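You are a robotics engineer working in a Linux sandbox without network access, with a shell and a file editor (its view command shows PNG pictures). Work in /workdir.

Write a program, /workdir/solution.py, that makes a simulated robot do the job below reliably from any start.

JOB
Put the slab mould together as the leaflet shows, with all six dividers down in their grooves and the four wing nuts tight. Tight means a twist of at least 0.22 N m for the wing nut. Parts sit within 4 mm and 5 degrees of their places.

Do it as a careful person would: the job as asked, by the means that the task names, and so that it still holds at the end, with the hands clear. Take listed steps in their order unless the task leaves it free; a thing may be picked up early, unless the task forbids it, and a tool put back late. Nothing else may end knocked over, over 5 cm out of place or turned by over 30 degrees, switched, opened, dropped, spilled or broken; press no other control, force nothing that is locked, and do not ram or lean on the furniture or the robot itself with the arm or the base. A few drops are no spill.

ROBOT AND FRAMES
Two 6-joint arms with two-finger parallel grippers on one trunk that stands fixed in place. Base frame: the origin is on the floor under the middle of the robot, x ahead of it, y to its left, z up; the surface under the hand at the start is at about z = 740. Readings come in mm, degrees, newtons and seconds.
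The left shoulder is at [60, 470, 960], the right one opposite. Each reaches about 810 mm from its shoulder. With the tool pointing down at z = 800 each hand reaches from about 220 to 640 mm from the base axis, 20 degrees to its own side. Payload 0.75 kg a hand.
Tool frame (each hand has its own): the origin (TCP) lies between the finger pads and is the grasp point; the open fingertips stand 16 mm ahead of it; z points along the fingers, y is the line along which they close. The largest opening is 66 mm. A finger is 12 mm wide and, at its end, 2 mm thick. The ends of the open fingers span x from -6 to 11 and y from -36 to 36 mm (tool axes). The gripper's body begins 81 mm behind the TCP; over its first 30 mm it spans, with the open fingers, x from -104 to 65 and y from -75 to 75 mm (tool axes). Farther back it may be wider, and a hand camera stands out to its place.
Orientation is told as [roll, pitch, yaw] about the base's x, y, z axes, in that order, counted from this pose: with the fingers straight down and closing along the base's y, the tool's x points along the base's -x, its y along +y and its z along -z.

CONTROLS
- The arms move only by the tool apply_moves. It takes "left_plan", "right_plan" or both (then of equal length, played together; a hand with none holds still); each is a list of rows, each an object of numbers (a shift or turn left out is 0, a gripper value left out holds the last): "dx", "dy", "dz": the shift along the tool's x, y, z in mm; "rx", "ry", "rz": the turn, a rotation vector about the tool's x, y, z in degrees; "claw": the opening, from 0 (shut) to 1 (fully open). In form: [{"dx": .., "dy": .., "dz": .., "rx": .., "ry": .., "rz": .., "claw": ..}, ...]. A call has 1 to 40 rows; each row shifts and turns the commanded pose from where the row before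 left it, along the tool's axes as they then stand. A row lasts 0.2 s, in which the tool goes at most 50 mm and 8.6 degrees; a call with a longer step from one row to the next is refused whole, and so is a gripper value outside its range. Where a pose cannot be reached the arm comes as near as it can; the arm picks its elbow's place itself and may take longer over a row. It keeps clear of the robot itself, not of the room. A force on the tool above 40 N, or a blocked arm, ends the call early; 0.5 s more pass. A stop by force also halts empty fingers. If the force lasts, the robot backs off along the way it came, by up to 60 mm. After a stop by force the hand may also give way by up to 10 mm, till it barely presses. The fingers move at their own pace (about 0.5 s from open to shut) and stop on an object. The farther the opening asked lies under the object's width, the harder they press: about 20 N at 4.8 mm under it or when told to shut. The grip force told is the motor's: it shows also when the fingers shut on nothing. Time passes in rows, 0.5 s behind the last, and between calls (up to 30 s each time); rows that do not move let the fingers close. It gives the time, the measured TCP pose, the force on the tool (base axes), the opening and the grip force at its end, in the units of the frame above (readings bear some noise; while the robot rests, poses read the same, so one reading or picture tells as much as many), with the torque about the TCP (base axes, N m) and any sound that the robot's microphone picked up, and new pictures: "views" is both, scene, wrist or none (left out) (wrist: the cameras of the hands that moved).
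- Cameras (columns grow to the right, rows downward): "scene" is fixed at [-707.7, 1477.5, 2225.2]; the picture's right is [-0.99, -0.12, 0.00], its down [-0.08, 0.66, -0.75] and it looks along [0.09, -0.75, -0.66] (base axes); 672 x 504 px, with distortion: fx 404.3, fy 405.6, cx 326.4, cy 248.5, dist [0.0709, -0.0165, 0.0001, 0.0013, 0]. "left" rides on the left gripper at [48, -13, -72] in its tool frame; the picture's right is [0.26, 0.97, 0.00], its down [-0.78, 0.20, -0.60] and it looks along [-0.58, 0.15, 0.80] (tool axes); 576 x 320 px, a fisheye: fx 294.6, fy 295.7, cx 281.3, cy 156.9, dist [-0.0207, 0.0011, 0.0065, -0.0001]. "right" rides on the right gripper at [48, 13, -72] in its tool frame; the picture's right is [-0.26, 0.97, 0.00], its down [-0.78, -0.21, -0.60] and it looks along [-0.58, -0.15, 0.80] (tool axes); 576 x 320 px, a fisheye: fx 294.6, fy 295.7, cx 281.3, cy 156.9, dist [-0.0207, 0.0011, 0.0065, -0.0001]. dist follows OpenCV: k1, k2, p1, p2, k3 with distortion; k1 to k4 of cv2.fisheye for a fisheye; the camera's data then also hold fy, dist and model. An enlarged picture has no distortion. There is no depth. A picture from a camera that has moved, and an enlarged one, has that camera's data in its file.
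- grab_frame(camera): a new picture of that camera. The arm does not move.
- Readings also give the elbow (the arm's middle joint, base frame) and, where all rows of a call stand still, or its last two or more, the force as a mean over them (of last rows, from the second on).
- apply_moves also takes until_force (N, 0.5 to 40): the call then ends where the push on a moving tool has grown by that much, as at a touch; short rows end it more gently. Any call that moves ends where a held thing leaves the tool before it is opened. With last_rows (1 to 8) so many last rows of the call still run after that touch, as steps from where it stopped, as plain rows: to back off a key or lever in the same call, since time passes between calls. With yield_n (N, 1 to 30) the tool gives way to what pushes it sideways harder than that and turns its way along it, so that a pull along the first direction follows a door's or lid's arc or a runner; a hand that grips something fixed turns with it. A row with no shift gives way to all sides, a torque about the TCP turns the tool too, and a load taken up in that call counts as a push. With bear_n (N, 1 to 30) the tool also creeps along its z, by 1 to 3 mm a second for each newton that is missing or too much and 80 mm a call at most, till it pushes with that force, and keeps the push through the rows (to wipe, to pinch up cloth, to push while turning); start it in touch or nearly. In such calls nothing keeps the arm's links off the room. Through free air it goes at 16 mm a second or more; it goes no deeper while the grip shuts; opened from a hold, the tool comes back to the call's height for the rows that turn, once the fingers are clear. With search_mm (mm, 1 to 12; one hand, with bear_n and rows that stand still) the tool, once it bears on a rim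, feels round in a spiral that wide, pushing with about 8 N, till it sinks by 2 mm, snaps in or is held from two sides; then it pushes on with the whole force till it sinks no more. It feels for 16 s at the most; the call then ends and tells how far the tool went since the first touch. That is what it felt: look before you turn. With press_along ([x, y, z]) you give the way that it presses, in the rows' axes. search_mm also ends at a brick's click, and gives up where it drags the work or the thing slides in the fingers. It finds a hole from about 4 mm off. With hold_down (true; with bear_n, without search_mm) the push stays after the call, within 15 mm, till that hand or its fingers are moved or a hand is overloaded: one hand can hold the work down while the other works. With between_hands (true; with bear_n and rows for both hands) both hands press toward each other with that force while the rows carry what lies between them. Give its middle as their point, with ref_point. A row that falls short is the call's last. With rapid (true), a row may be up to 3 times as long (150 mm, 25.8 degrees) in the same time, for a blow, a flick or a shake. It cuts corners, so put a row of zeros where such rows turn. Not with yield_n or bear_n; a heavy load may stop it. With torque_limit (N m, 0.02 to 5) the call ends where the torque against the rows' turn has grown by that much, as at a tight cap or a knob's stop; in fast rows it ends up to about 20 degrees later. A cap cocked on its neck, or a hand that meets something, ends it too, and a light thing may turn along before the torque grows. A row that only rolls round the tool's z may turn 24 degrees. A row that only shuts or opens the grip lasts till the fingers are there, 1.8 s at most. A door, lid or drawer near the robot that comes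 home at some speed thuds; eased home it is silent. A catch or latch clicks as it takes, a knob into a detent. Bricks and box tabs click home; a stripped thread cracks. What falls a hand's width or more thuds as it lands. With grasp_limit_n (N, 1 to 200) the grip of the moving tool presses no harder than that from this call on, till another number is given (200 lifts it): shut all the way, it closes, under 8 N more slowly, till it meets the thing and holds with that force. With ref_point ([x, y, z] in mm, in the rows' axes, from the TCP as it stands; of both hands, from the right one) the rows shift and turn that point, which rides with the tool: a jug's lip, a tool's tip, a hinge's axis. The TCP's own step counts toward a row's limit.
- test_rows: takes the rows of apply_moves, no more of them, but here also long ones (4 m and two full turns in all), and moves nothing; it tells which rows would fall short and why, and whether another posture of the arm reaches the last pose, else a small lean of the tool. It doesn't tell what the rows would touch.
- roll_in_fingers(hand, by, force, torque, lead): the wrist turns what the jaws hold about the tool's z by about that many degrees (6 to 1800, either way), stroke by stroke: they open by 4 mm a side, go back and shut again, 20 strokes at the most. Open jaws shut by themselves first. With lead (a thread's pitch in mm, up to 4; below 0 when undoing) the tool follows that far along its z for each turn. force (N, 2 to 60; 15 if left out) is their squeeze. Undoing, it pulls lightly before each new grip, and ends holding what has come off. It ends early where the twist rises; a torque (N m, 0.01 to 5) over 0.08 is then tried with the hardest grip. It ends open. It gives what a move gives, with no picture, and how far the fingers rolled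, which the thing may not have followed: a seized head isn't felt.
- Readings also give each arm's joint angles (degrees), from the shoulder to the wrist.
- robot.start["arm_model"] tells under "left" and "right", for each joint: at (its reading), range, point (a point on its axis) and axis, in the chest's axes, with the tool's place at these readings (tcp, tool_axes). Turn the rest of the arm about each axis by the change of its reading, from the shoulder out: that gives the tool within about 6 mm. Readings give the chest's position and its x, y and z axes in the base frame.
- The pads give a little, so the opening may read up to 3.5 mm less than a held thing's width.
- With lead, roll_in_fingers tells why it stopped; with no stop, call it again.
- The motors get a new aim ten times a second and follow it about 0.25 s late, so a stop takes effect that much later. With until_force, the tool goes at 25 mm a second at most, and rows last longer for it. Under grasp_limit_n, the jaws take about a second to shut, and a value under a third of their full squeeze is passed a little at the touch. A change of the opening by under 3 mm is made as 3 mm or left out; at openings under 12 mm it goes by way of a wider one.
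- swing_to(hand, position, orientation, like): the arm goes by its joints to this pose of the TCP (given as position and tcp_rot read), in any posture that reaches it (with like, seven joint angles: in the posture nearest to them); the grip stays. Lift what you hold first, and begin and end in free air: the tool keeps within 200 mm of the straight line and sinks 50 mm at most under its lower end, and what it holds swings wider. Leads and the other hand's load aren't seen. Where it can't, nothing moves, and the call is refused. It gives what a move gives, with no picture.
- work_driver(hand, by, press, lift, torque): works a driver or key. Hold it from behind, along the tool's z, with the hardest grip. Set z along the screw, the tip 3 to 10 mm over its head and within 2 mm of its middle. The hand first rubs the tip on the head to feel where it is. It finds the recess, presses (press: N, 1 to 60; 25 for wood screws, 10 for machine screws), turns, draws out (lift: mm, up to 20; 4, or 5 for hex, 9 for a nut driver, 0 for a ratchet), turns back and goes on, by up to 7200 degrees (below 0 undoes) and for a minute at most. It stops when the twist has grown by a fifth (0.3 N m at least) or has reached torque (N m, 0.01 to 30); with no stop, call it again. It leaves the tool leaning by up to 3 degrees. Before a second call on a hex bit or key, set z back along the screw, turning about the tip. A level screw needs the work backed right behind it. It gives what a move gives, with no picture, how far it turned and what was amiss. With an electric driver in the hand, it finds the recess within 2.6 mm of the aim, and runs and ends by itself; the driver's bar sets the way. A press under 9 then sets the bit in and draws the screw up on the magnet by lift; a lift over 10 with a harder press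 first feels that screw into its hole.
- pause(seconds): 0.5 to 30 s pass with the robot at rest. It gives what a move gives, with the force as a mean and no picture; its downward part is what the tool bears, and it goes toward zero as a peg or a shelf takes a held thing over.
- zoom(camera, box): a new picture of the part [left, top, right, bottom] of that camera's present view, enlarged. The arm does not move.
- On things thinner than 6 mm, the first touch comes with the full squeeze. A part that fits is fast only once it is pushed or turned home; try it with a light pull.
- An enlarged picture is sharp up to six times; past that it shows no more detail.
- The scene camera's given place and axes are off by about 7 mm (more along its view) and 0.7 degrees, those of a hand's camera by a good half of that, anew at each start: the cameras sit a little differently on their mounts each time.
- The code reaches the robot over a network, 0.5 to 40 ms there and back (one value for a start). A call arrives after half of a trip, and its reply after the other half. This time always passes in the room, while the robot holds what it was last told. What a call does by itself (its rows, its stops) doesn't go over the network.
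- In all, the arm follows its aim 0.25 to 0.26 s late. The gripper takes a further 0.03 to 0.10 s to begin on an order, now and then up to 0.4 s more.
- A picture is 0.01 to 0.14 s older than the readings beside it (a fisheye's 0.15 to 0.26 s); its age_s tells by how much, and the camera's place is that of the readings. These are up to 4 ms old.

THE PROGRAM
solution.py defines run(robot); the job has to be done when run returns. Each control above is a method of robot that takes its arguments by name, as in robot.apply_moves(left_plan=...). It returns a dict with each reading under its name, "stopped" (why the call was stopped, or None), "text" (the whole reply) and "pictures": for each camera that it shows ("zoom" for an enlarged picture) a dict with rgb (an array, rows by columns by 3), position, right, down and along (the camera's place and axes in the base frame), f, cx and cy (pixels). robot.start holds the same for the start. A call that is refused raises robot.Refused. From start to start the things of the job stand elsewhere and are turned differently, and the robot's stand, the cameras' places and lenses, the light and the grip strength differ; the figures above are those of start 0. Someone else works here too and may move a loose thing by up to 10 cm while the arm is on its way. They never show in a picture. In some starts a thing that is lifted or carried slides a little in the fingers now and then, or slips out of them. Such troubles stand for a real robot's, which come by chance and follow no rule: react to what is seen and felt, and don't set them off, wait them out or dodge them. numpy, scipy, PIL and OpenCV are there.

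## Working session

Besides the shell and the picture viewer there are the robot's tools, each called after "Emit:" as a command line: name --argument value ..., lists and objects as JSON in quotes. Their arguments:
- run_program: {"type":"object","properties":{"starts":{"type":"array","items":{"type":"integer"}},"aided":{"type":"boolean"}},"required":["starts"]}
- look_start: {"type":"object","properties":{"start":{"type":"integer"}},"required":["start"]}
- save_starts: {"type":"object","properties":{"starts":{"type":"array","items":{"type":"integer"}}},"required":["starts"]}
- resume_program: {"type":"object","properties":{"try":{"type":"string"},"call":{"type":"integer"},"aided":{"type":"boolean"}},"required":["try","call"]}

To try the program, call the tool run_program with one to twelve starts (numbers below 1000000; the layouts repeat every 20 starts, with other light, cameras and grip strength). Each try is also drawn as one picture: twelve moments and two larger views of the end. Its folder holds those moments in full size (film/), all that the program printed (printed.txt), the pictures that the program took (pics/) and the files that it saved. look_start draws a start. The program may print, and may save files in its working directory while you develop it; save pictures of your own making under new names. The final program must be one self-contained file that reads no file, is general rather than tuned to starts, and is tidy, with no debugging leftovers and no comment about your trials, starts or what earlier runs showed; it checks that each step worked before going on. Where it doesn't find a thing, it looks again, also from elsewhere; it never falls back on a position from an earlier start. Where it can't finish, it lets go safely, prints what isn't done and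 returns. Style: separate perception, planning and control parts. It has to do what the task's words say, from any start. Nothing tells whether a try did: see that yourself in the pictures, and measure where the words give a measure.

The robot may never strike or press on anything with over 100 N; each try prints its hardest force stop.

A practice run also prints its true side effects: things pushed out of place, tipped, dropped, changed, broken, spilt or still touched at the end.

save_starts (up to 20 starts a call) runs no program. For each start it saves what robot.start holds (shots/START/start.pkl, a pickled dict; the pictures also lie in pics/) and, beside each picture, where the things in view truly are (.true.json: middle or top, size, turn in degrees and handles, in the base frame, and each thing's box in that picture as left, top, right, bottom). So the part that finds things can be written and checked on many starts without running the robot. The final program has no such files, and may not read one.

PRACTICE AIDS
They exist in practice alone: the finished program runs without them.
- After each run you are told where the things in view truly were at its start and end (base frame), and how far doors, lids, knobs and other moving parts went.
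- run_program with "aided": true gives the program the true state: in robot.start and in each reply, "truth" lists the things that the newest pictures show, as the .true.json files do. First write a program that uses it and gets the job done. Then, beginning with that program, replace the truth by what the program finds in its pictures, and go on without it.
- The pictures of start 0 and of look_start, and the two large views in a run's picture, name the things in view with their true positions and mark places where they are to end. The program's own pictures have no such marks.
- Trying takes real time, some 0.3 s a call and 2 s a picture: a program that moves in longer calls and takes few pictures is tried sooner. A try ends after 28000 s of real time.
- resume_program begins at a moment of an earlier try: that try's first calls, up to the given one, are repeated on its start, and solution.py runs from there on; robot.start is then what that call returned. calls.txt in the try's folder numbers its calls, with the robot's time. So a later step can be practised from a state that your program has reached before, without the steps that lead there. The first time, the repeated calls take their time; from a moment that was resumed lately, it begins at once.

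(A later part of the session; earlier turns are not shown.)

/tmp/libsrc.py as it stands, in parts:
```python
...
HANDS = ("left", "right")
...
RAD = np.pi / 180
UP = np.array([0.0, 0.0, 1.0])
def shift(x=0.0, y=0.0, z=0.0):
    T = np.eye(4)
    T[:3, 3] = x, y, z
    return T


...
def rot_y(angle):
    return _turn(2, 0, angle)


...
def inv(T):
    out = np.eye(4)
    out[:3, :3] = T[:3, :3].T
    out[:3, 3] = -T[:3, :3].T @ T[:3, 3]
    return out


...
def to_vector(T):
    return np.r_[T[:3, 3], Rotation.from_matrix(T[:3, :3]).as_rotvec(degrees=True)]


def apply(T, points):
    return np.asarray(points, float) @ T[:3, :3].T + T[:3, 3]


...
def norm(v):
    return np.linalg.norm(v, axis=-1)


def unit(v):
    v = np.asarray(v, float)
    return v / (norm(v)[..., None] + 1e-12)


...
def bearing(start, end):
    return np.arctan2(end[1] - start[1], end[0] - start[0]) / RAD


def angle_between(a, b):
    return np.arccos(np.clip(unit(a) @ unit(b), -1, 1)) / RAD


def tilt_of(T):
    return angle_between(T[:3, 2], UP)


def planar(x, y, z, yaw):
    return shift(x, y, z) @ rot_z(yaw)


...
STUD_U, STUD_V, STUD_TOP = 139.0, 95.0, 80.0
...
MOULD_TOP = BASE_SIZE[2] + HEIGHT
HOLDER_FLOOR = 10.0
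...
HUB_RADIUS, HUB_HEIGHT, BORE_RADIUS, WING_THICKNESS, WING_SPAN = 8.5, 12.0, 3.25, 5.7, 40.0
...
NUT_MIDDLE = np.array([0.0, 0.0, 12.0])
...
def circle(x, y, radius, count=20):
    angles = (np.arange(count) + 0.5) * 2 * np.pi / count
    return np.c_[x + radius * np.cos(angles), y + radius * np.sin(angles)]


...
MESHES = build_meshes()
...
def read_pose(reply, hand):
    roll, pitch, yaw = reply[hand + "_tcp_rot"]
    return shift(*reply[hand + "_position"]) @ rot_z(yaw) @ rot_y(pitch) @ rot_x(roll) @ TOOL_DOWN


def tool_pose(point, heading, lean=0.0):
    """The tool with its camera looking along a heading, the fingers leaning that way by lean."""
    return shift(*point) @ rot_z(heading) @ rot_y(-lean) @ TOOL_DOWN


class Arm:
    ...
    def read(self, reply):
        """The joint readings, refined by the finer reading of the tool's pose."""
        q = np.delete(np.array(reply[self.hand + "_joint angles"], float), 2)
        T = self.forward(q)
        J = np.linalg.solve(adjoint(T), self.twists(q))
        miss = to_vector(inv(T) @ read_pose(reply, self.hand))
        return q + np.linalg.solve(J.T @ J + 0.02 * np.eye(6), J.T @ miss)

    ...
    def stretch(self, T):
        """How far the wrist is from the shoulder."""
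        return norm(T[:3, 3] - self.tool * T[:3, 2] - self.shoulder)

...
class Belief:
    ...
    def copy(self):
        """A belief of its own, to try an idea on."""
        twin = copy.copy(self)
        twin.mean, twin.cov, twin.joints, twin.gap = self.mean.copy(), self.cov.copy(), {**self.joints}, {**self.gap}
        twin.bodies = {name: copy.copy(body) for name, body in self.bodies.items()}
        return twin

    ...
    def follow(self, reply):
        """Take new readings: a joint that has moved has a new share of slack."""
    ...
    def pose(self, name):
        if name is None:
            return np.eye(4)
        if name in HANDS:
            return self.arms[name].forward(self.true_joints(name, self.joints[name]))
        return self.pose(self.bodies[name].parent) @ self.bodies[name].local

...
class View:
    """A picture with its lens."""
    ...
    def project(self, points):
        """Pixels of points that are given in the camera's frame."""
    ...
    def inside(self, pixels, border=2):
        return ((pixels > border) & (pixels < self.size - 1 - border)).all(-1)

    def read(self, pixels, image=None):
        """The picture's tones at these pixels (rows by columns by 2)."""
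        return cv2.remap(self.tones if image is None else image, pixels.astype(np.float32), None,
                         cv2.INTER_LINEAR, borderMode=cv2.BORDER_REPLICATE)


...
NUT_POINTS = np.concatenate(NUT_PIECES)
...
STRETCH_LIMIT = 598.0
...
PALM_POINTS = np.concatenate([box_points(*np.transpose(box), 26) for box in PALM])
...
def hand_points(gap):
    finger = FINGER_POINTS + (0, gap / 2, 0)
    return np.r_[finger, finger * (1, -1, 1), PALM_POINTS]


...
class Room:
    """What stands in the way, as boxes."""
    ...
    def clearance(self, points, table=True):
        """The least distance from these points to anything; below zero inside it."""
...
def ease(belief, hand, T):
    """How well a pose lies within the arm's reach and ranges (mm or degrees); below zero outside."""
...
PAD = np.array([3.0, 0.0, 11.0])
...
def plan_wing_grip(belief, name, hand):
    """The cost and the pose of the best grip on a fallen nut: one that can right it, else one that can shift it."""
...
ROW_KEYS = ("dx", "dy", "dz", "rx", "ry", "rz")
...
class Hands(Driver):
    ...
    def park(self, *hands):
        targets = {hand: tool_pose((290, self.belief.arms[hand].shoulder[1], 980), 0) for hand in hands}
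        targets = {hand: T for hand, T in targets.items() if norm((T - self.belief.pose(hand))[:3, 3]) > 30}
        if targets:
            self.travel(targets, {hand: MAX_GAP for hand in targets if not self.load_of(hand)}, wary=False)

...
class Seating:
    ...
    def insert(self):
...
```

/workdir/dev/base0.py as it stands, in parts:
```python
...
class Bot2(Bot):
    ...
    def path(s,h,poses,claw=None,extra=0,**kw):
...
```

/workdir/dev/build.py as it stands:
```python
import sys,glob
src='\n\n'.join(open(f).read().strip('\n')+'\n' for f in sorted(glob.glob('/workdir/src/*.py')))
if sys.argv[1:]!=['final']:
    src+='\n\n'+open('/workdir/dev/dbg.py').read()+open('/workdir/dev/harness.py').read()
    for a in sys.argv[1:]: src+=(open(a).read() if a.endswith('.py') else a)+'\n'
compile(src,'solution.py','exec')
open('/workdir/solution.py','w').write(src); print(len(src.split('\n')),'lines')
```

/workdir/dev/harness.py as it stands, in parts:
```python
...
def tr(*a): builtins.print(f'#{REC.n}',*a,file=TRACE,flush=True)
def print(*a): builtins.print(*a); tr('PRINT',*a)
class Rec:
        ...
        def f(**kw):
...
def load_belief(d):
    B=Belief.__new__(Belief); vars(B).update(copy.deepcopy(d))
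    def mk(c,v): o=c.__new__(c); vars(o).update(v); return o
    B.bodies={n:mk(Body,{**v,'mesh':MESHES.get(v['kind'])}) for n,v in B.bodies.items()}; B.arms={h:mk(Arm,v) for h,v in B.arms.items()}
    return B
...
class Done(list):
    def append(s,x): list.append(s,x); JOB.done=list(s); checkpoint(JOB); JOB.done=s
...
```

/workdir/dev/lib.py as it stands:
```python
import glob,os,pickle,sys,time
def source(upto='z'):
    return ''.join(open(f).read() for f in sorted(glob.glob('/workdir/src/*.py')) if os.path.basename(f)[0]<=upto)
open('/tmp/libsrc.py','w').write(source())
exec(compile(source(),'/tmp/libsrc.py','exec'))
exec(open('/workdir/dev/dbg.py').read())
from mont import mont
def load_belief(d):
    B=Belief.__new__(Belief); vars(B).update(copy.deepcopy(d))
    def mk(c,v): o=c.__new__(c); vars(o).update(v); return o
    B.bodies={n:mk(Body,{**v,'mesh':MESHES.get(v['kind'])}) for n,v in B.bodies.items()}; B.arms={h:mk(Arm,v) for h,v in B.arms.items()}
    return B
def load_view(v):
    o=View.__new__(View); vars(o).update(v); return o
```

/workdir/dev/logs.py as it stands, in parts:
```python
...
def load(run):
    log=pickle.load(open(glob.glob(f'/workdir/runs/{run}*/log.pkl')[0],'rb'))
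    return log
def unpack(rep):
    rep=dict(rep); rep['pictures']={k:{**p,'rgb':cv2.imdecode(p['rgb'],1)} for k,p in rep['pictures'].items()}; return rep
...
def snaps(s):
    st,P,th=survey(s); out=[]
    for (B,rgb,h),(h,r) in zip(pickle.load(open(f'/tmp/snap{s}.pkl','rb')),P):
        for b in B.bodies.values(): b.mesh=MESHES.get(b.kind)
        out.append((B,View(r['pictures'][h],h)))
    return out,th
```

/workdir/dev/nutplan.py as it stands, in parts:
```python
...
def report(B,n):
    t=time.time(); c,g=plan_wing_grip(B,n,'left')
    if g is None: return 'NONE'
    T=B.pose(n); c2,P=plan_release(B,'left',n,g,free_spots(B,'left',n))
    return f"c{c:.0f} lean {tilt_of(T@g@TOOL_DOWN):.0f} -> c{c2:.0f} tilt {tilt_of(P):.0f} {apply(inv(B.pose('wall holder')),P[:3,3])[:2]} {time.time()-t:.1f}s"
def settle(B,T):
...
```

```bash
cd /workdir; cat > src/l_nuts.py <<'EOF'
# ----------------------------------------------------------------------------
# Planning: grips on nuts and places to set them down
# ----------------------------------------------------------------------------

# The ways to hold a nut: the opening before, the least and the largest gap after, the point between the pads.
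NUT_HOLDS = {
    "hub": (38.0, 13.5, 18.0, np.array([0.0, 0.0, 6.0])),
    "wings": (54.0, 35.5, 41.0, np.array([0.0, 0.0, 16.0])),
    "axis": (37.0, 9.0, 19.0, np.array([0.0, 0.0, 7.5])),
}
HUB_GRIP_Z = 17.5
TOPPLING_TILT, RIGHTING_LEAN, SHIFTING_COST = 24, 34, 60


def nut_access(belief, room, hand, T, hold):
    """How unhandy a pose is whose fingertips may come down to the floor; inf where it can't be had."""
    spare = min(ease(belief, hand, shift(z=rise) @ T) for rise in (0, 45))
    if spare < 0:
        return np.inf
    points = hand_points(NUT_HOLDS[hold][0])
    tips, fingers, palm = (room.clearance(apply(T, points[part])) for part in
                           (points[:, 2] > 5, (points[:, 2] < 5) & (points[:, 2] > -60), points[:, 2] < -60))
    if tips < -0.8 or fingers < 1.0 or palm < 5:
        return np.inf
    return 0.7 * max(22 - spare, 0) + 1.2 * max(16 - palm, 0)


def cheapest(options):
    return min(options, key=lambda option: option[0], default=(np.inf, None))


def hub_grip(heading):
    """The tool's pose in the nut's frame, with the fingers on the hub beside the wings."""
    return tool_pose((0, 0, HUB_GRIP_Z), heading) @ shift(x=-1)


def hub_grips():
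    """Grips (strain, pose in the nut's frame) on an upright nut."""
    for heading, skew, rise in itertools.product((0, 180), (0, -12, 12), (0, 2, 4)):
        yield 0.5 * abs(skew) + 3 * rise, shift(z=rise) @ hub_grip(heading + skew)


def pinch(T, hold, across, lean, depth):
    """A grip on a nut at T that closes along a line in the world, and leans about it from the steepest."""
    ahead = unit(across[2] * across - UP)
    tool = shift(*apply(T, NUT_HOLDS[hold][3]))
    tool[:3, :3] = np.c_[np.cross(across, ahead), across, ahead]
    return inv(T) @ tool @ rot_y(lean) @ shift(-PAD[0], 0, -depth)


def wing_grips(T, leans, shares=(1, 0.5, 0), depths=range(3, 14)):
    """Grips across the wing tips of a fallen nut, leaning towards its top."""
    tips = NUT_HOLDS["wings"][3] + np.outer((-1, 1), (WING_SPAN / 2, 0, 0))
    for side, lean, share, depth in itertools.product((-1, 1), leans, shares, depths):
        across = unit(side * T[:3, 0] * (1, 1, share))
        grip = pinch(T, "wings", across, lean * np.sign(np.cross(across, T[:3, 2])[2]), depth)
        shallow = max(apply(inv(grip), tips)[:, 2].max() - 10, 0)
        if shallow < 4.5:
            yield shallow ** 2 + 0.3 * angle_between(across, side * T[:3, 0]), grip


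def axis_grips(T):
    """Grips on a fallen nut's foot and between its wings."""
    for side, lean, depth, aside in itertools.product((-1, 1), range(-24, 25, 8), range(9, 18, 2), (0, -1.5, 1.5)):
        yield (0.2 * abs(lean) + 0.3 * (depth - 9) ** 2 + 5 * abs(aside),
               pinch(T, "axis", side * T[:3, 2], lean, depth) @ shift(x=aside))


def free_spots(belief, hand, name):
    """Spots (cost, point) on a holder's floor that have room for a nut, the best first."""
    room, shoulder = Room(belief, [name]), belief.arms[hand].shoulder
    holder = "wall holder" if hand == "left" else "divider holder"
    grid = (np.linspace(26 - half, half - 26, int(half / 5)) for half in MESHES[holder].high[:2])
    rated, spots = [], []
    for x, y in itertools.product(*grid):
        spot, width = apply(belief.pose(holder), (x, y, HOLDER_FLOOR)), 0
        while width < 54 and room.clearance(np.c_[circle(*spot[:2], width, 14), np.full(14, spot[2] + 9)]) > 6:
            width += 9
        if width > 18:
            rated.append((0.5 * (54 - width) + 0.04 * abs(norm((spot - shoulder)[:2]) - 370), spot))
    for cost, spot in sorted(rated, key=lambda option: option[0]):
        if all(norm(spot - other) > 24 for _, other in spots):
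            spots.append((cost, spot))
    return spots[:12]


def plan_release(belief, hand, name, hold, grip, spots):
    """The cost of letting go of a fallen nut, and the nut's pose for it.

    It is so nearly upright that it falls on its foot; failing that, it lies the way that suits the next grip.
    """
    room, best, options = Room(belief, [name]), (np.inf, None), []
    fingers = hand_points(NUT_HOLDS[hold][2])
    points = np.r_[NUT_POINTS, apply(grip, fingers[fingers[:, 2] > -20])]
    for lean in range(-44, 45, 4):
        turned = tool_pose((0, 0, 0), 0, lean) @ inv(grip)
        tilt, roll = tilt_of(turned), abs(np.arcsin(turned[2, 0])) / RAD
        turned = shift(*-apply(turned, NUT_MIDDLE / 2)[:2], -apply(turned, points)[:, 2].min()) @ turned
        if tilt <= TOPPLING_TILT:
            options.append((0.3 * tilt + 0.02 * tilt ** 2, turned))
        elif abs(tilt - 90) < 15 and roll < 26:
            options.append((SHIFTING_COST + 0.5 * roll + 0.5 * abs(tilt - 90), turned))
    for strain, turned in sorted(options, key=lambda option: option[0]):
        for (cost, spot), heading in itertools.product(spots, range(0, 360, 20)):
            T, cost = planar(*spot, heading) @ turned, cost + strain
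            if cost < best[0] - 2:
                cost += nut_access(belief, room, hand, T @ grip, hold)
            if cost < best[0] - 2 and strain >= SHIFTING_COST:
                cost += min(20, *(nut_access(belief, room, hand, shift(z=1) @ T @ next_grip, "wings")
                                  for _, next_grip in wing_grips(T, [RIGHTING_LEAN], [1], [12])))
            if cost < best[0] - 2:
                best = (cost, T)
    return best


def plan_nut_grip(belief, name, hand):
    """The best way (cost, hold, grip) to take a nut: by its hub, or so that it can be righted, or else shifted."""
    room, T, best = Room(belief, [name]), belief.pose(name), (np.inf, None, None)

    def best_of(hold, grips):
        return cheapest((strain + nut_access(belief, room, hand, T @ grip, hold), grip) for strain, grip in grips)

    if belief.arms[hand].stretch(tool_pose(T[:3, 3], 0)) > STRETCH_LIMIT + 100:
        return best
    if tilt_of(T) < 45:
        cost, grip = best_of("hub", hub_grips())
        return cost, "hub", grip
    spots = free_spots(belief, hand, name)
    for hold, grips in (*(("wings", wing_grips(T, leans)) for leans in ((44, 40), (36, 32), (28, 24))),
                        ("axis", axis_grips(T)), ("wings", wing_grips(T, range(-16, 17, 8)))):
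        cost, grip = best_of(hold, grips)
        if cost + SHIFTING_COST * (hold == "axis") < best[0]:
            best = cheapest([best, (cost + plan_release(belief, hand, name, hold, grip, spots)[0], hold, grip)])
    return best


def plan_staging(belief, name):
    """A pose on top of a side wall at which one hand can leave a nut for the other."""
    base, room = belief.pose("base"), Room(belief, [name])

    def cost(T):
        return sum(min(nut_access(belief, room, hand, T @ hub_grip(heading), "hub")
                       + 0.01 * belief.arms[hand].stretch(T @ hub_grip(heading)) for heading in (0, 180))
                   for hand in HANDS)

    places = [base @ shift(u, side * (STUD_V + 1), MOULD_TOP) for u in range(-92, 93, 23) for side in (-1, 1)]
    best = min(places, key=cost)
    return best if cost(best) < np.inf else None


def screwing_hand(belief, stud):
    """The hand that stands better over a stud."""
    point = apply(belief.pose("base"), (*stud, STUD_TOP + HUB_GRIP_Z))

    def comfort(hand):
        T = tool_pose(point, bearing(belief.arms[hand].shoulder, point))
        return min(ease(belief, hand, T), 30 if hand == "left" else 25)

    return max(HANDS, key=comfort)
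EOF
python3 - <<'EOF'
s=open('/workdir/dev/nutplan.py').read()
s=s.replace("c,g=plan_wing_grip(B,n,'left')","c,hold,g=plan_nut_grip(B,n,'left')").replace("plan_release(B,'left',n,g,","plan_release(B,'left',n,hold,g,").replace('f"c{c:.0f} lean','f"{hold} c{c:.0f} ask {angle_between(-g[:3,2],UP):.0f} lean').replace("if g is None","if c==np.inf")
open('/workdir/dev/nutplan.py','w').write(s)
EOF
(python3 dev/nutplan.py 0 1 2 3 4 5 6 7 > /tmp/a.txt 2>&1 &  python3 dev/nutplan.py 8 10 11 12 13 14 18 > /tmp/b.txt 2>&1; wait); cat /tmp/a.txt /tmp/b.txt | sed 's/\.0,/,/g'
```

```text
0 [273, 242, 758.0] roll 0 dz 0.5 | early - | bare axis c63 ask 90 lean 0 -> c62 tilt 90 [51. 25.] 1.3s
0 [273, 242, 758.0] roll 0 dz 0.5 | early - | bare axis c63 ask 90 lean 0 -> c62 tilt 90 [52. 37.] 1.3s
1 [422, 277, 750.0] roll 20 dz 0.5 | early axis c77 ask 90 lean 13 -> c70 tilt 90 [-134.  -72.] 1.1s | bare axis c69 ask 90 lean 13 -> c62 tilt 90 [-131.   44.] 1.2s
2 [320, 378, 758.0] roll 0 dz 0.5 | early - | bare axis c60 ask 90 lean 0 -> c60 tilt 90 [-61.  75.] 1.3s
2 [320, 378, 758.0] roll 0 dz 0.5 | early - | bare axis c60 ask 90 lean 0 -> c60 tilt 90 [-61.  75.] 1.3s
2 [311, 311, 750.0] roll 23 dz 0.0 | early NONE | bare axis c69 ask 90 lean 7 -> c63 tilt 90 [-55.  65.] 1.2s
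3 [328, 345, 758.0] roll 0 dz 0.5 | early - | bare axis c61 ask 90 lean 0 -> c61 tilt 90 [51. 21.] 1.3s
3 [328, 345, 758.0] roll 0 dz 0.5 | early - | bare axis c61 ask 90 lean 0 -> c61 tilt 90 [51. 21.] 1.2s
3 [269, 325, 750.0] roll 20 dz -0.5 | early NONE | bare NONE
3 [269, 325, 750.0] roll 20 dz -0.5 | early NONE | bare NONE
4 [516, 380, 751.0] roll 1 dz 1.0 | early NONE | bare axis c62 ask 90 lean 15 -> c61 tilt 90 [-96.  44.] 1.3s
4 [416, 478, 758.0] roll 0 dz 0.5 | early - | bare axis c60 ask 90 lean 0 -> c60 tilt 90 [-79.  -2.] 1.3s
4 [416, 478, 758.0] roll 0 dz 0.5 | early - | bare axis c60 ask 90 lean 0 -> c60 tilt 90 [-79.  -2.] 1.3s
4 [360, 466, 758.0] roll 0 dz 0.5 | early - | bare axis c60 ask 90 lean 0 -> c60 tilt 90 [-104.   67.] 1.2s
4 [360, 466, 758.0] roll 0 dz 0.5 | early - | bare axis c60 ask 90 lean 0 -> c60 tilt 90 [-104.   67.] 1.2s
5 [361, 446, 758.0] roll 0 dz 0.5 | early - | bare axis c60 ask 90 lean 0 -> c60 tilt 90 [-59.  75.] 1.2s
5 [361, 446, 758.0] roll 0 dz 0.5 | early - | bare axis c60 ask 90 lean 0 -> c60 tilt 90 [-57.  64.] 1.2s
6 [280, 345, 758.0] roll 15 dz 0.5 | early - | bare axis c65 ask 90 lean 0 -> c64 tilt 90 [-69.  75.] 1.1s
6 [280, 345, 758.0] roll 15 dz 0.5 | early - | bare axis c65 ask 90 lean 0 -> c64 tilt 90 [-73.  64.] 1.0s
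6 [280, 345, 758.0] roll 15 dz 0.5 | early - | bare axis c65 ask 90 lean 0 -> c64 tilt 90 [-63.  68.] 1.1s
6 [280, 345, 758.0] roll 15 dz 0.5 | early - | bare wings c64 ask 114 lean 28 -> c64 tilt 90 [-72.  64.] 1.2s
7 [359, 229, 750.0] roll 21 dz -0.5 | early axis c71 ask 90 lean 2 -> c71 tilt 90 [-135.  -70.] 0.8s | bare axis c60 ask 90 lean 2 -> c60 tilt 90 [-103.   75.] 1.0s
7 [359, 229, 750.0] roll 21 dz -0.5 | early axis c71 ask 90 lean 2 -> c71 tilt 90 [-135.  -70.] 0.8s | bare axis c62 ask 90 lean 2 -> c62 tilt 90 [-103.   63.] 1.0s
8 [357, 342, 758.0] roll 0 dz 0.5 | early - | bare axis c61 ask 90 lean 0 -> c61 tilt 90 [-69.  -2.] 1.5s
8 [357, 342, 758.0] roll 0 dz 0.5 | early - | bare axis c61 ask 90 lean 0 -> c61 tilt 90 [-69.  -2.] 1.5s
8 [341, 266, 751.0] roll 0 dz 0.0 | early wings c32 ask 61 lean 16 -> c32 tilt 17 [-130.  -71.] 1.5s | bare wings c14 ask 61 lean 16 -> c14 tilt 17 [-67.  32.] 1.4s
8 [295, 356, 750.0] roll 19 dz -0.5 | early NONE | bare axis c62 ask 90 lean 2 -> c62 tilt 90 [-69.  37.] 1.0s
8 [295, 356, 750.0] roll 19 dz -0.5 | early NONE | bare axis c63 ask 90 lean 8 -> c62 tilt 90 [-69.  25.] 1.1s
10 [375, 288, 758.0] roll 0 dz 0.5 | early - | bare axis c62 ask 90 lean 0 -> c62 tilt 90 [-68.  44.] 1.5s
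10 [375, 288, 758.0] roll 0 dz 0.5 | early - | bare axis c62 ask 90 lean 0 -> c62 tilt 90 [-68.  44.] 1.5s
11 [308, 474, 758.0] roll 15 dz 0.5 | early - | bare axis c65 ask 90 lean 8 -> c61 tilt 90 [-69.  75.] 1.1s
11 [308, 474, 758.0] roll 15 dz 0.5 | early - | bare axis c66 ask 90 lean 8 -> c62 tilt 90 [-69.  75.] 1.4s
11 [308, 474, 758.0] roll 15 dz 0.5 | early - | bare axis c63 ask 90 lean 8 -> c61 tilt 90 [-69.  75.] 1.3s
11 [308, 474, 758.0] roll 15 dz 0.5 | early - | bare axis c64 ask 90 lean 8 -> c63 tilt 90 [-71.  63.] 1.2s
11 [342, 415, 749.0] roll 19 dz 1.0 | early axis c93 ask 90 lean 7 -> c81 tilt 90 [-117.  -72.] 1.3s | bare axis c73 ask 90 lean 7 -> c62 tilt 90 [-63.  68.] 1.1s
12 [337, 397, 758.0] roll 0 dz 0.5 | early - | bare axis c61 ask 90 lean 0 -> c61 tilt 90 [-68.  63.] 1.2s
12 [337, 397, 758.0] roll 0 dz 0.5 | early - | bare axis c61 ask 90 lean 0 -> c61 tilt 90 [-69.  75.] 1.1s
12 [463, 524, 751.0] roll 0 dz 0.0 | early wings c76 ask 112 lean 36 -> c75 tilt 84 [-74. -71.] 1.5s | bare wings c11 ask 60 lean 16 -> c11 tilt 16 [-67.  70.] 1.1s
12 [312, 326, 749.0] roll 19 dz 1.0 | early axis c88 ask 90 lean 7 -> c77 tilt 90 [-100.  -70.] 3.2s | bare axis c72 ask 90 lean 7 -> c62 tilt 90 [-63.  66.] 8.8s
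13 [280, 267, 749.0] roll 20 dz 0.5 | early axis c122 ask 90 lean 25 -> c92 tilt 90 [-123.  -69.] 1.0s | bare axis c81 ask 90 lean 25 -> c62 tilt 90 [-73.  42.] 0.9s
13 [280, 267, 749.0] roll 20 dz 1.0 | early axis c94 ask 90 lean 17 -> c89 tilt 90 [-126.  -74.] 1.2s | bare axis c66 ask 90 lean 17 -> c62 tilt 90 [-74.  35.] 1.0s
14 [460, 256, 748.0] roll 0 dz 0.5 | early axis c93 ask 90 lean 0 -> c93 tilt 90 [-115.  -33.] 1.9s | bare axis c62 ask 90 lean 0 -> c62 tilt 90 [51. 67.] 1.4s
14 [460, 256, 748.0] roll 0 dz 0.5 | early wings c79 ask 118 lean 28 -> c79 tilt 78 [-121.  -37.] 2.1s | bare axis c62 ask 90 lean 0 -> c62 tilt 90 [51. 67.] 1.3s
14 [314, 308, 758.0] roll 0 dz 0.5 | early - | bare wings c62 ask 82 lean 8 -> c62 tilt 90 [56. 65.] 1.3s
14 [314, 308, 758.0] roll 0 dz 0.5 | early - | bare axis c62 ask 90 lean 0 -> c62 tilt 90 [51. 67.] 1.2s
18 [365, 228, 758.0] roll 0 dz 0.5 | early - | bare axis c60 ask 90 lean 0 -> c60 tilt 90 [-76.  52.] 1.1s
18 [365, 228, 758.0] roll 0 dz 0.5 | early - | bare axis c60 ask 90 lean 0 -> c60 tilt 90 [-76.  52.] 1.0s
```

```bash
cd /workdir; sed -i 's/lean \* np.sign(np.cross(across, T\[:3, 2\])\[2\])/lean * np.sign(np.cross(T[:3, 2], across)[2])/' src/l_nuts.py; python3 - <<'EOF'
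import cv2
a=cv2.imread('/workdir/start0/pics/000_scene.png'); print(a.shape)
import glob; print(glob.glob('/workdir/runs/022_start0/film/*'))
EOF
```

```text
(504, 672, 3)
['/workdir/runs/022_start0/film/06_932s.png', '/workdir/runs/022_start0/film/00_639s.png', '/workdir/runs/022_start0/film/08_1036s.png', '/workdir/runs/022_start0/film/01_673s.png', '/workdir/runs/022_start0/film/11_1185s.png', '/workdir/runs/022_start0/film/02_709s.png', '/workdir/runs/022_start0/film/04_790s.png', '/workdir/runs/022_start0/film/07_981s.png', '/workdir/runs/022_start0/film/09_1093s.png', '/workdir/runs/022_start0/film/03_750s.png', '/workdir/runs/022_start0/film/05_833s.png', '/workdir/runs/022_start0/film/10_1152s.png']
```

View /workdir/runs/022_start0/film.png

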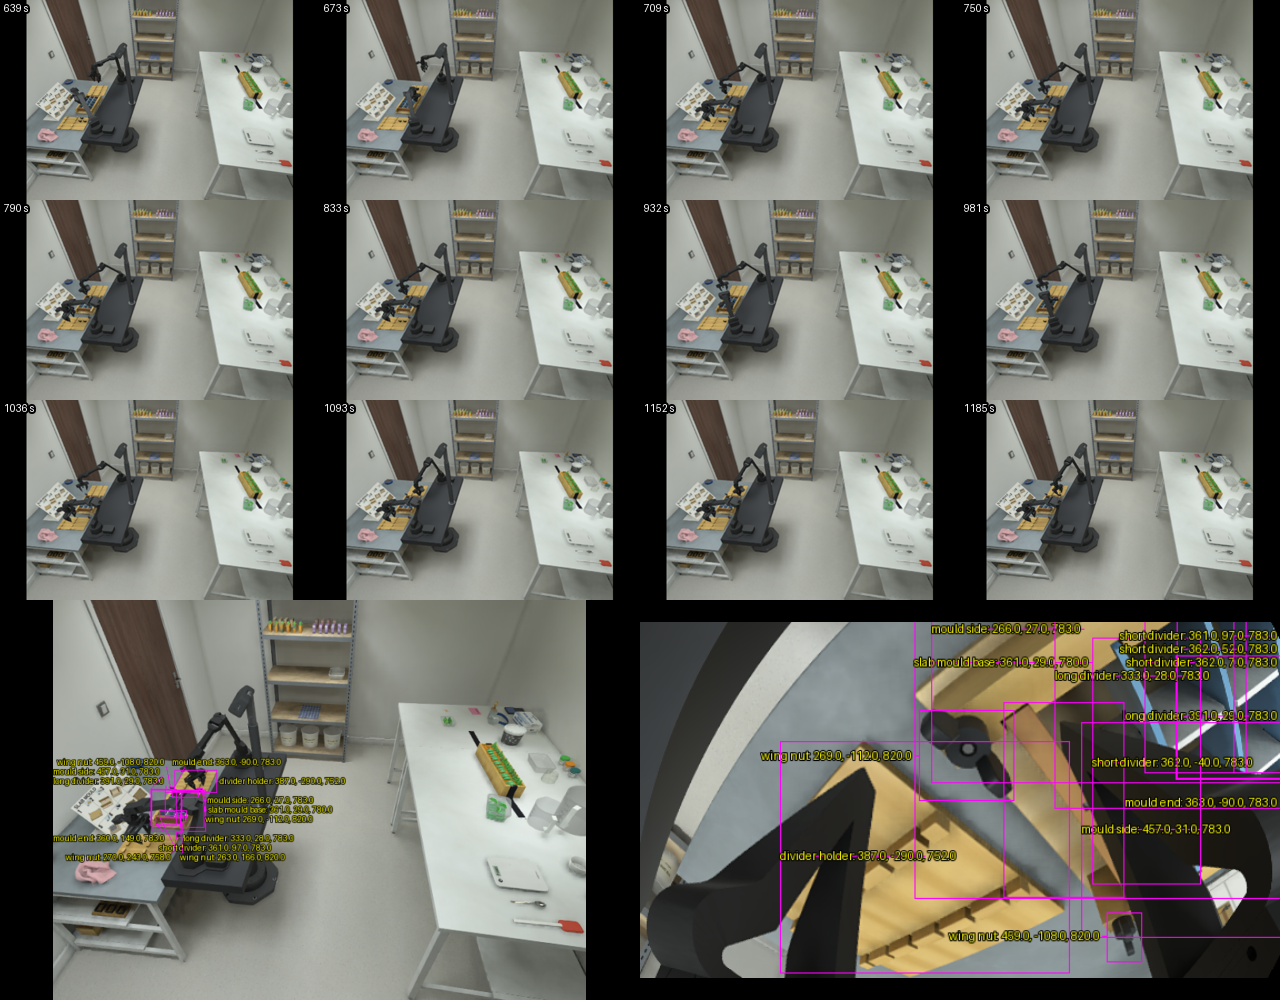

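```bash
cd /workdir; cat dev/dbg.py | head -40; cat > /tmp/t3.py <<'EOF'
import sys; sys.path.insert(0,'/workdir/dev')
from logs import *
S,th=snaps(3)
ims=[]
for k in (-10,-9,-8,-7,-6):
    B,v=S[k]; cam=B.pose(v.camera); print(k,cam[:3,3].round())
    im=v.rgb[...,::-1].copy(); im=np.clip(im.astype(float)*1.8,0,255).astype(np.uint8); im=cv2.resize(im,None,fx=1.5,fy=1.5)
    for (x,z,c) in ((205,845,(0,0,255)),(160,800,(0,255,0)),(185,800,(255,0,0))):
        P=apply(inv(cam),[(x,y,z) for y in range(-600,601,10)]); p=v.project(P[P[:,2]>20])*1.5
        for q in p: cv2.circle(im,tuple(np.int32(q)),1,c,-1)
    ims.append(im)
cv2.imwrite('/tmp/m.png',np.vstack([np.hstack(ims[1:3]),np.hstack(ims[3:5])]))
EOF
python3 /tmp/t3.py
```

```text
np.set_printoptions(suppress=True,precision=2,linewidth=170)
def overlay(belief,view,scale=2,gamma=1.0,sought=None,spacing=3):
    meshes={n:belief.bodies[n].mesh for n in belief.visible()}
    frames={n:belief.frame(n) for n in [*meshes,view.camera]}
    e=Edges(view,frames,meshes,set(meshes if sought is None else sought),spacing)
    im=view.rgb[...,::-1].astype('f4')*min(6,max(1,130/view.level))
    im=cv2.resize((255*(np.clip(im,0,255)/255)**gamma).astype('u1'),None,fx=scale,fy=scale,interpolation=cv2.INTER_CUBIC)
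    if len(e.pixels):
        o,s=e.peaks(4,2); m=pull(o,s,np.zeros(len(o)),1.5*np.hypot(.8,e.blur))[2]
        for p,k in zip(e.pixels,m):
            x,y=np.round((p+.5)*scale-.5).astype(int); im[y:y+2-(scale<1.5),x:x+2-(scale<1.5)]=(0,200,0) if k>.25 else (0,0,255)
    return im
def truth_of(folder):
    import json
    th={}
    for f in glob.glob(folder+'/pics/*.true.json'):
        for t in json.load(open(f))['things']: th[(t['name'],tuple(t['centre']))]=t
    return list(th.values())
def seed_from_truth(b,things,spread=(1,1,0,0,0,.6)):
    get=lambda n:[t for t in things if t['name']==n]
    t=get('slab mould base')[0]; b.put('base','base',None,planar(*t['centre'][:2],TABLE_Z,t['yaw']),spread)
    s=sorted(get('mould side'),key=lambda t:t['centre'][1])[0]
    b.put('wall holder','wall holder',None,planar(*s['centre'][:2],TABLE_Z,s['yaw'])@shift(0,-20,0),spread)
    s=sorted(get('long divider'),key=lambda t:t['centre'][1])[0]
    b.put('divider holder','divider holder',None,planar(*s['centre'][:2],TABLE_Z,s['yaw'])@shift(0,-60,0),spread)
    for holder,slots in (('wall holder',WALL_SLOTS),('divider holder',DIVIDER_SLOTS)):
        for i,(k,x,y) in enumerate(slots): b.put(f'{k} {i}',k,holder,shift(x,y,HOLDER_FLOOR),(.5,.5,0,.5,0,.2))
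def ortho(belief,view,T,xs,ys,res):
    X,Y=np.meshgrid(np.arange(xs[0],xs[1],res),np.arange(ys[1],ys[0],-res))
    px=view.project(apply(inv(belief.pose(view.camera))@T,np.stack([X,Y,0*X],-1)))
    im=cv2.remap(view.rgb[...,::-1],px.astype('f4'),None,cv2.INTER_CUBIC)
    st=10 if res>.09 else 5
    for x in range(int(np.ceil(xs[0]/st))*st,int(xs[1]),st):
        u=int(round((x-xs[0])/res)); cv2.line(im,(u,0),(u,6),(0,0,255),1)
        if x%(2*st)==0: cv2.putText(im,str(x),(u-10,18),0,.35,(0,0,255),1)
    for y in range(int(np.ceil(ys[0]/st))*st,int(ys[1]),st):
        v=int(round((ys[1]-y)/res)); cv2.line(im,(0,v),(6,v),(0,0,255),1)
        if y%(2*st)==0: cv2.putText(im,str(y),(8,v+4),0,.35,(0,0,255),1)
    return imTraceback (most recent call last):
  File "/tmp/t3.py", line 6, in <module>
    B,v=S[k]; cam=B.pose(v.camera); print(k,cam[:3,3].round())
        ~^^^
IndexError: list index out of range
```

View /tmp/m.png

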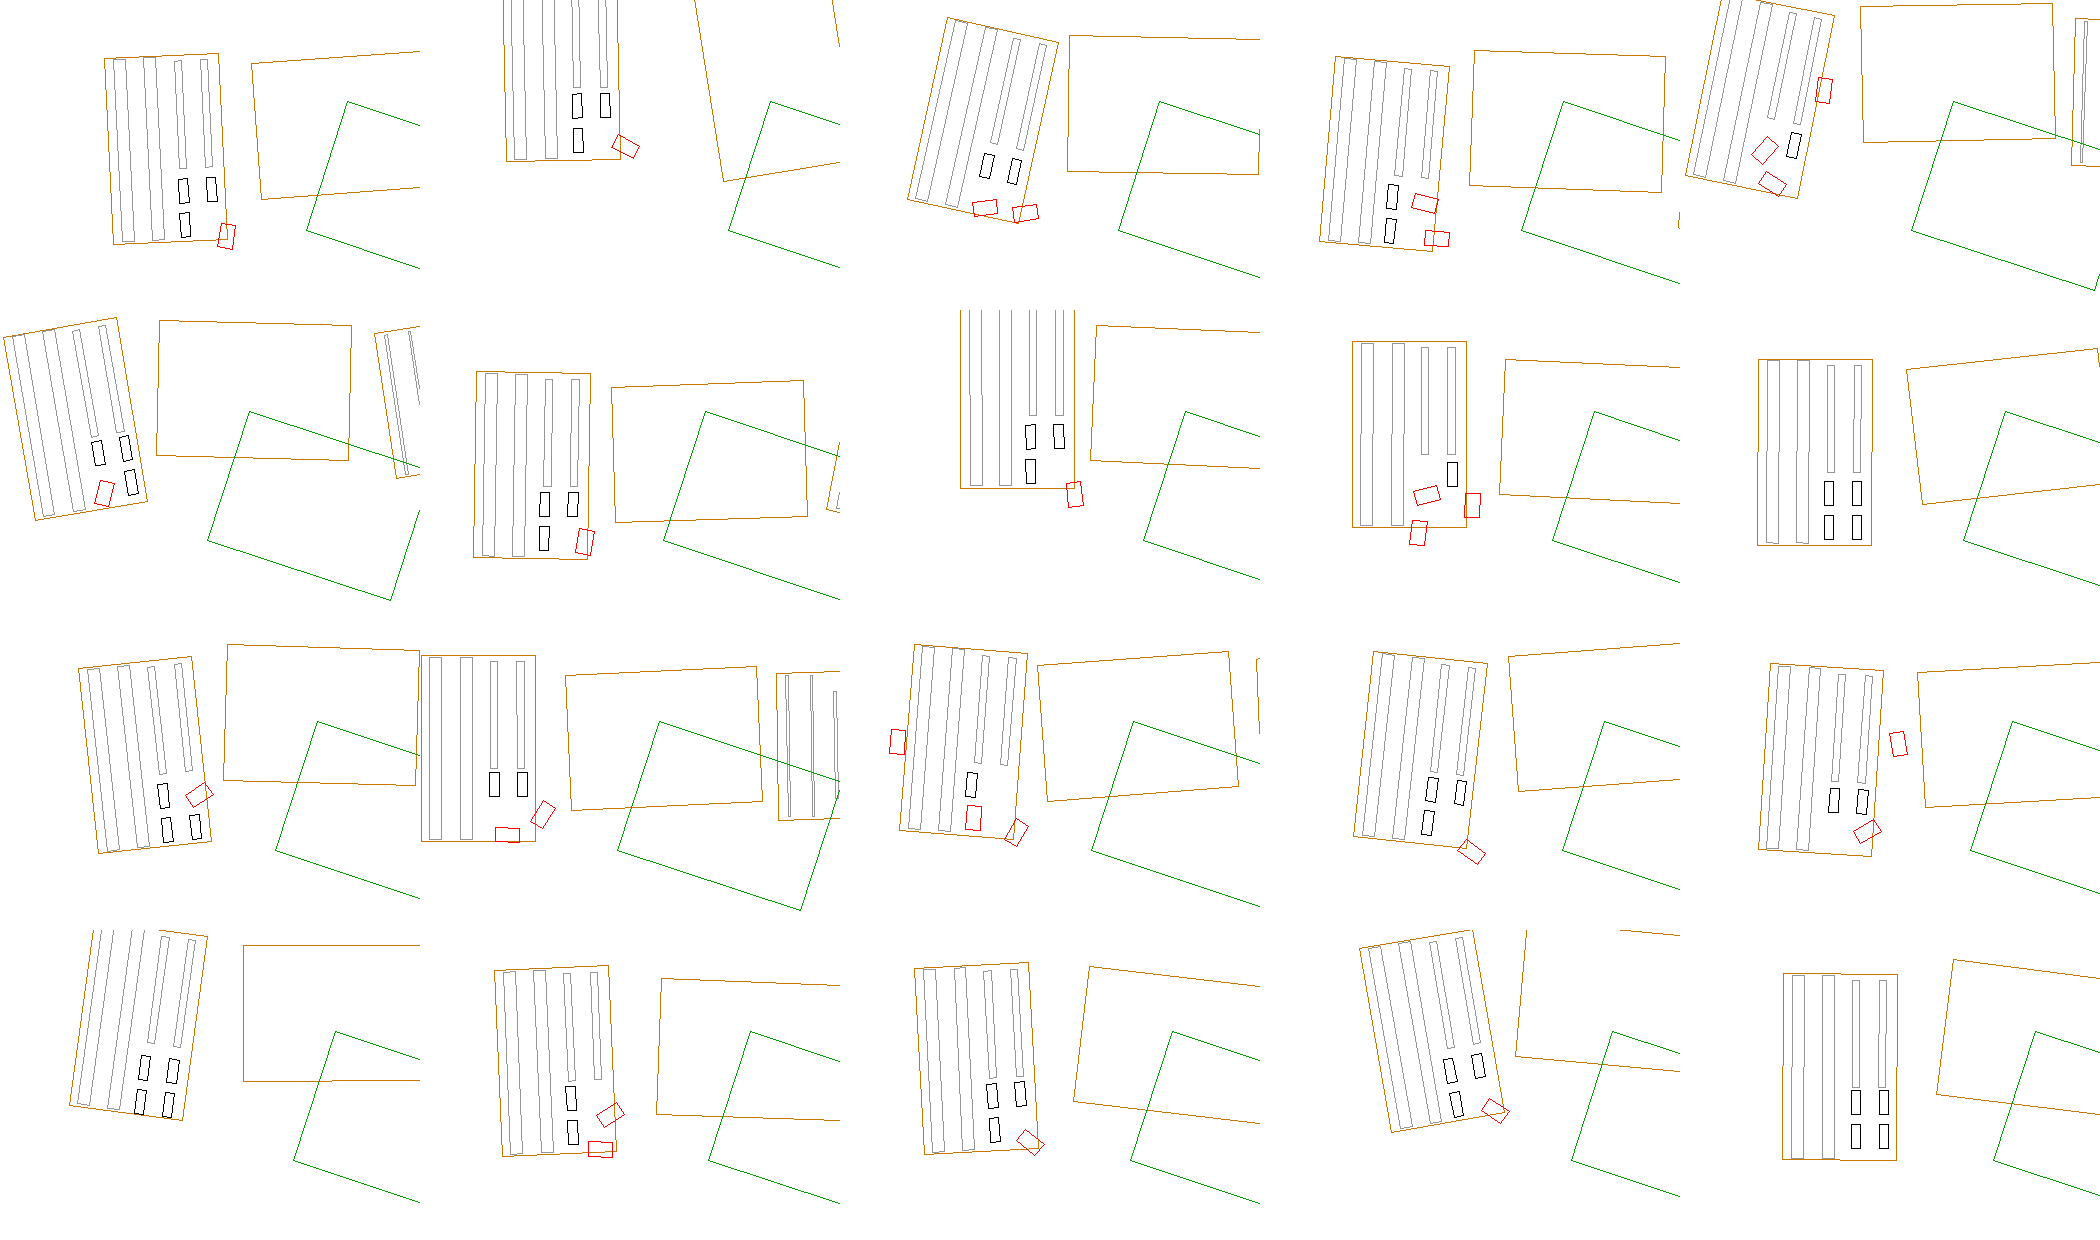

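```bash
cd /workdir; ls runs/014_start0/ck*; cat >> dev/logs.py <<'EOF'
def views(run,ck,lo=0,hi=1e9):
    log=load(run); out=[]
    B0=load_belief(pickle.load(open(glob.glob(f'/workdir/runs/{run}*/ck{ck}.pkl')[0],'rb'))[0]); last=log[0][2]
    for i,(n,kw,r) in enumerate(log):
        if isinstance(r,str): continue
        if 'left_position' in r: last=r
        if n in('grab_frame','zoom') and lo<=i<=hi:
            B=B0.copy(); B.follow(last); p=unpack(r)['pictures']; out.append((i,B,View(p.get('zoom') or p[kw['camera']],kw['camera'])))
    return out
EOF
cat > /tmp/t3.py <<'EOF'
import sys; sys.path.insert(0,'/workdir/dev')
from logs import *
ck=min(int(f.split('ck')[-1][:-4]) for f in glob.glob('/workdir/runs/014*/ck*'))
V=views('014',ck,0,ck)+views('014',ck,ck,90)
ims=[]
for k,B,v in V:
    cam=B.pose(v.camera)
    P=apply(inv(cam),[(185,y,800) for y in range(-600,601,10)]); n=v.inside(v.project(P[P[:,2]>20])).sum()
    if n<25: continue
    print(k,cam[:3,3].round(),n)
    im=v.rgb[...,::-1].copy(); im=(255*(im/255.)**0.6).astype(np.uint8); im=cv2.resize(im,None,fx=1.3,fy=1.3)
    for (x,z,c) in ((205,845,(0,0,255)),(160,800,(0,255,0)),(185,800,(255,0,0))):
        P=apply(inv(cam),[(x,y,z) for y in range(-600,601,10)]); p=v.project(P[P[:,2]>20])*1.3
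        for q in p: cv2.circle(im,tuple(np.int32(q)),1,c,-1)
    cv2.putText(im,f'{k} {cam[:3,3].round()}',(5,15),0,.5,(0,255,255)); ims.append((cam[0,3],im))
ims=[i for _,i in sorted(ims,key=lambda a:a[0])]; ims=ims[:2]+ims[-2:]
cv2.imwrite('/tmp/m.png',np.vstack([np.hstack(ims[:2]),np.hstack(ims[2:])]))
EOF
python3 /tmp/t3.py
```

```text
runs/014_start0/ck129.pkl
runs/014_start0/ck173.pkl
runs/014_start0/ck204.pkl
runs/014_start0/ck240.pkl
runs/014_start0/ck284.pkl
runs/014_start0/ck316.pkl
runs/014_start0/ck369.pkl
runs/014_start0/ck37.pkl
runs/014_start0/ck404.pkl
runs/014_start0/ck451.pkl
runs/014_start0/ck53.pkl
runs/014_start0/ck91.pkl
9 [ 281. -249. 1169.] 59
11 [ 258. -328. 1187.] 49
13 [ 300.  184. 1168.] 33
15 [ 273.  146. 1159.] 60
19 [ 251.  122. 1130.] 67
21 [ 236.  196. 1115.] 61
23 [341. 556. 943.] 110
25 [ 343.  256. 1012.] 33
30 [ 251.  -88. 1114.] 61
32 [ 239. -198. 1117.] 69
34 [ 229. -113.  941.] 42
36 [ 328. -384. 1015.] 37
39 [340. 215. 934.] 42
40 [ 366. -162.  927.] 40
52 [264. 222. 957.] 43
53 [ 265. -160.  952.] 41
65 [ 297. -237. 1118.] 62
67 [474.  -3. 964.] 29
70 [481.   1. 955.] 26
```

View /tmp/m.png

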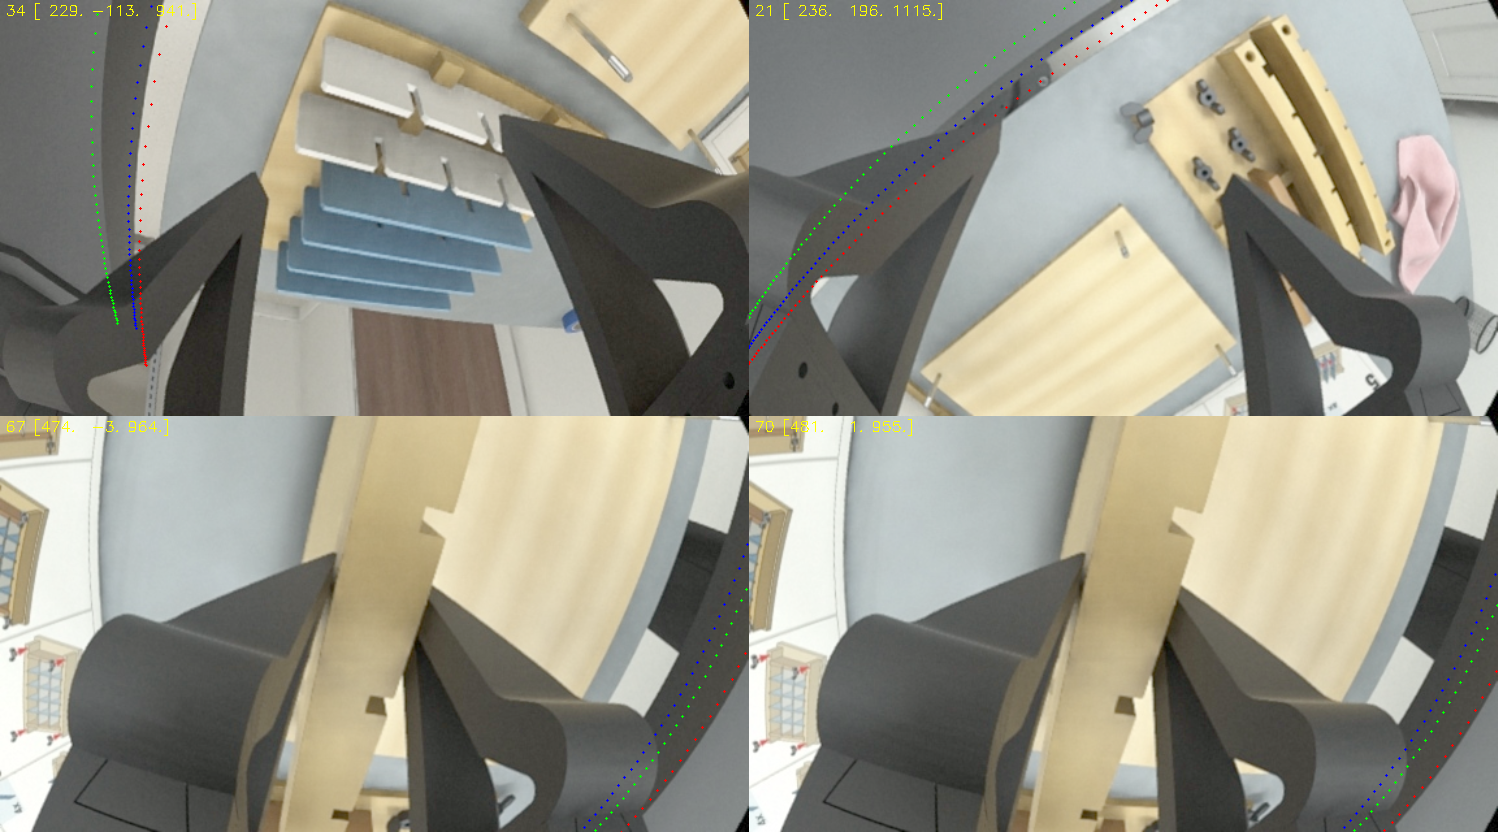

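```bash
cd /workdir; cat > dev/e1.py <<'EOF'
def experiment(job):
    B,H=job.belief,job.hands; H.park('left'); now=read_pose(H.reply,'left')
    for heading,y in ((-90,325),(0,400),(-30,250),(170,330)):
      out=[]
      for x in (300,280,270,260,250,240,230,220):
        A=tool_pose((x,y,900),heading); Z=tool_pose((x,y,758),heading)
        rows=[dict(zip(ROW_KEYS,map(float,to_vector(inv(P)@Q)))) for P,Q in((now,A),(A,Z))]
        r=H.robot.test_rows(left_plan=rows); t=[l for l in r['text'].split('\n') if not l.startswith(('left_','right_','time_s','chest','pictures','truth'))]
        P=apply(Z,PALM_POINTS); d=np.maximum(P[:,0]-178,P[:,2]-829).min()
        tr(heading,x,round(d),str(t)[:200])
EOF
python3 dev/build.py dev/e1.py
```

```text
2717 lines
```

Emit:
run_program --starts '[3]' --aided true

```text
start 3: the program crashed; ended at 0 s after 0 calls; force stops 0; side effects: none; picture: runs/023_start3/film.png
truly, at the start (base frame, mm): slab mould base middle [465.0, 113.0, 780.0], turned -91.0 degrees; mould side middle [414.0, 487.0, 775.0], turned -5.0 degrees; mould end middle [461.0, 387.0, 775.0], turned -5.0 degrees; long divider middle [412.0, -98.0, 775.0], turned -3.0 degrees; mould side middle [410.0, 437.0, 775.0], turned -5.0 degrees; mould end middle [457.0, 343.0, 775.0], turned -5.0 degrees; long divider middle [410.0, -138.0, 775.0], turned -3.0 degrees; short divider middle [407.0, -178.0, 775.0], turned -3.0 degrees; short divider middle [405.0, -218.0, 775.0], turned -3.0 degrees; short divider middle [403.0, -258.0, 775.0], turned -3.0 degrees; short divider middle [400.0, -298.0, 775.0], turned -3.0 degrees; wing nut middle [338.0, 399.0, 762.0], turned -5.0 degrees; wing nut middle [328.0, 345.0, 758.0], turned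 -105.0 degrees; wing nut middle [282.0, 403.0, 762.0], turned -5.0 degrees; wing nut middle [269.0, 325.0, 750.0], turned 87.0 degrees; divider holder middle [406.0, -198.0, 752.0], turned -93.0 degrees
truly, at the end (base frame, mm): slab mould base middle [465.0, 113.0, 780.0], turned -91.0 degrees; mould side middle [414.0, 487.0, 775.0], turned -5.0 degrees; mould end middle [461.0, 387.0, 775.0], turned -5.0 degrees; long divider middle [412.0, -98.0, 775.0], turned -3.0 degrees; mould side middle [410.0, 437.0, 775.0], turned -5.0 degrees; mould end middle [457.0, 343.0, 775.0], turned -5.0 degrees; long divider middle [410.0, -138.0, 775.0], turned -3.0 degrees; short divider middle [407.0, -178.0, 775.0], turned -3.0 degrees; short divider middle [405.0, -218.0, 775.0], turned -3.0 degrees; short divider middle [403.0, -258.0, 775.0], turned -3.0 degrees; short divider middle [400.0, -298.0, 775.0], turned -3.0 degrees; wing nut middle [338.0, 399.0, 762.0], turned -5.0 degrees; wing nut middle [328.0, 345.0, 758.0], turned -105.0 degrees; wing nut middle [282.0, 403.0, 762.0], turned -5.0 degrees; wing nut middle [269.0, 325.0, 750.0], turned 87.0 degrees; divider holder middle [406.0, -198.0, 752.0], turned -93.0 degrees
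Traceback (most recent call last):
  File "solution.py", line 2686, in <module>
    traced(None,'plan_righting',lambda T,B,h,n:tr('righting',None if T is None else (T[:3,3].round(),round(tilt_of(T)),round(tilt_of(T@inv(B.bodies[n].local)@TOOL_DOWN)))))
    ~~~~~~^^^^^^^^^^^^^^^^^^^^^^^^^^^^^^^^^^^^^^^^^^^^^^^^^^^^^^^^^^^^^^^^^^^^^^^^^^^^^^^^^^^^^^^^^^^^^^^^^^^^^^^^^^^^^^^^^^^^^^^^^^^^^^^^^^^^^^^^^^^^^^^^^^^^^^^^^^^^^^^^^^
  File "solution.py", line 2656, in traced
    g=globals(); f=g[name] if owner is None else getattr(owner,name)
                   ~^^^^^^
KeyError: 'plan_righting'
```

```bash
cd /workdir; grep -v '!!' runs/023_start3/trace.txt | grep -v "   fit" | cut -c1-170
```

```text
(no output)
```

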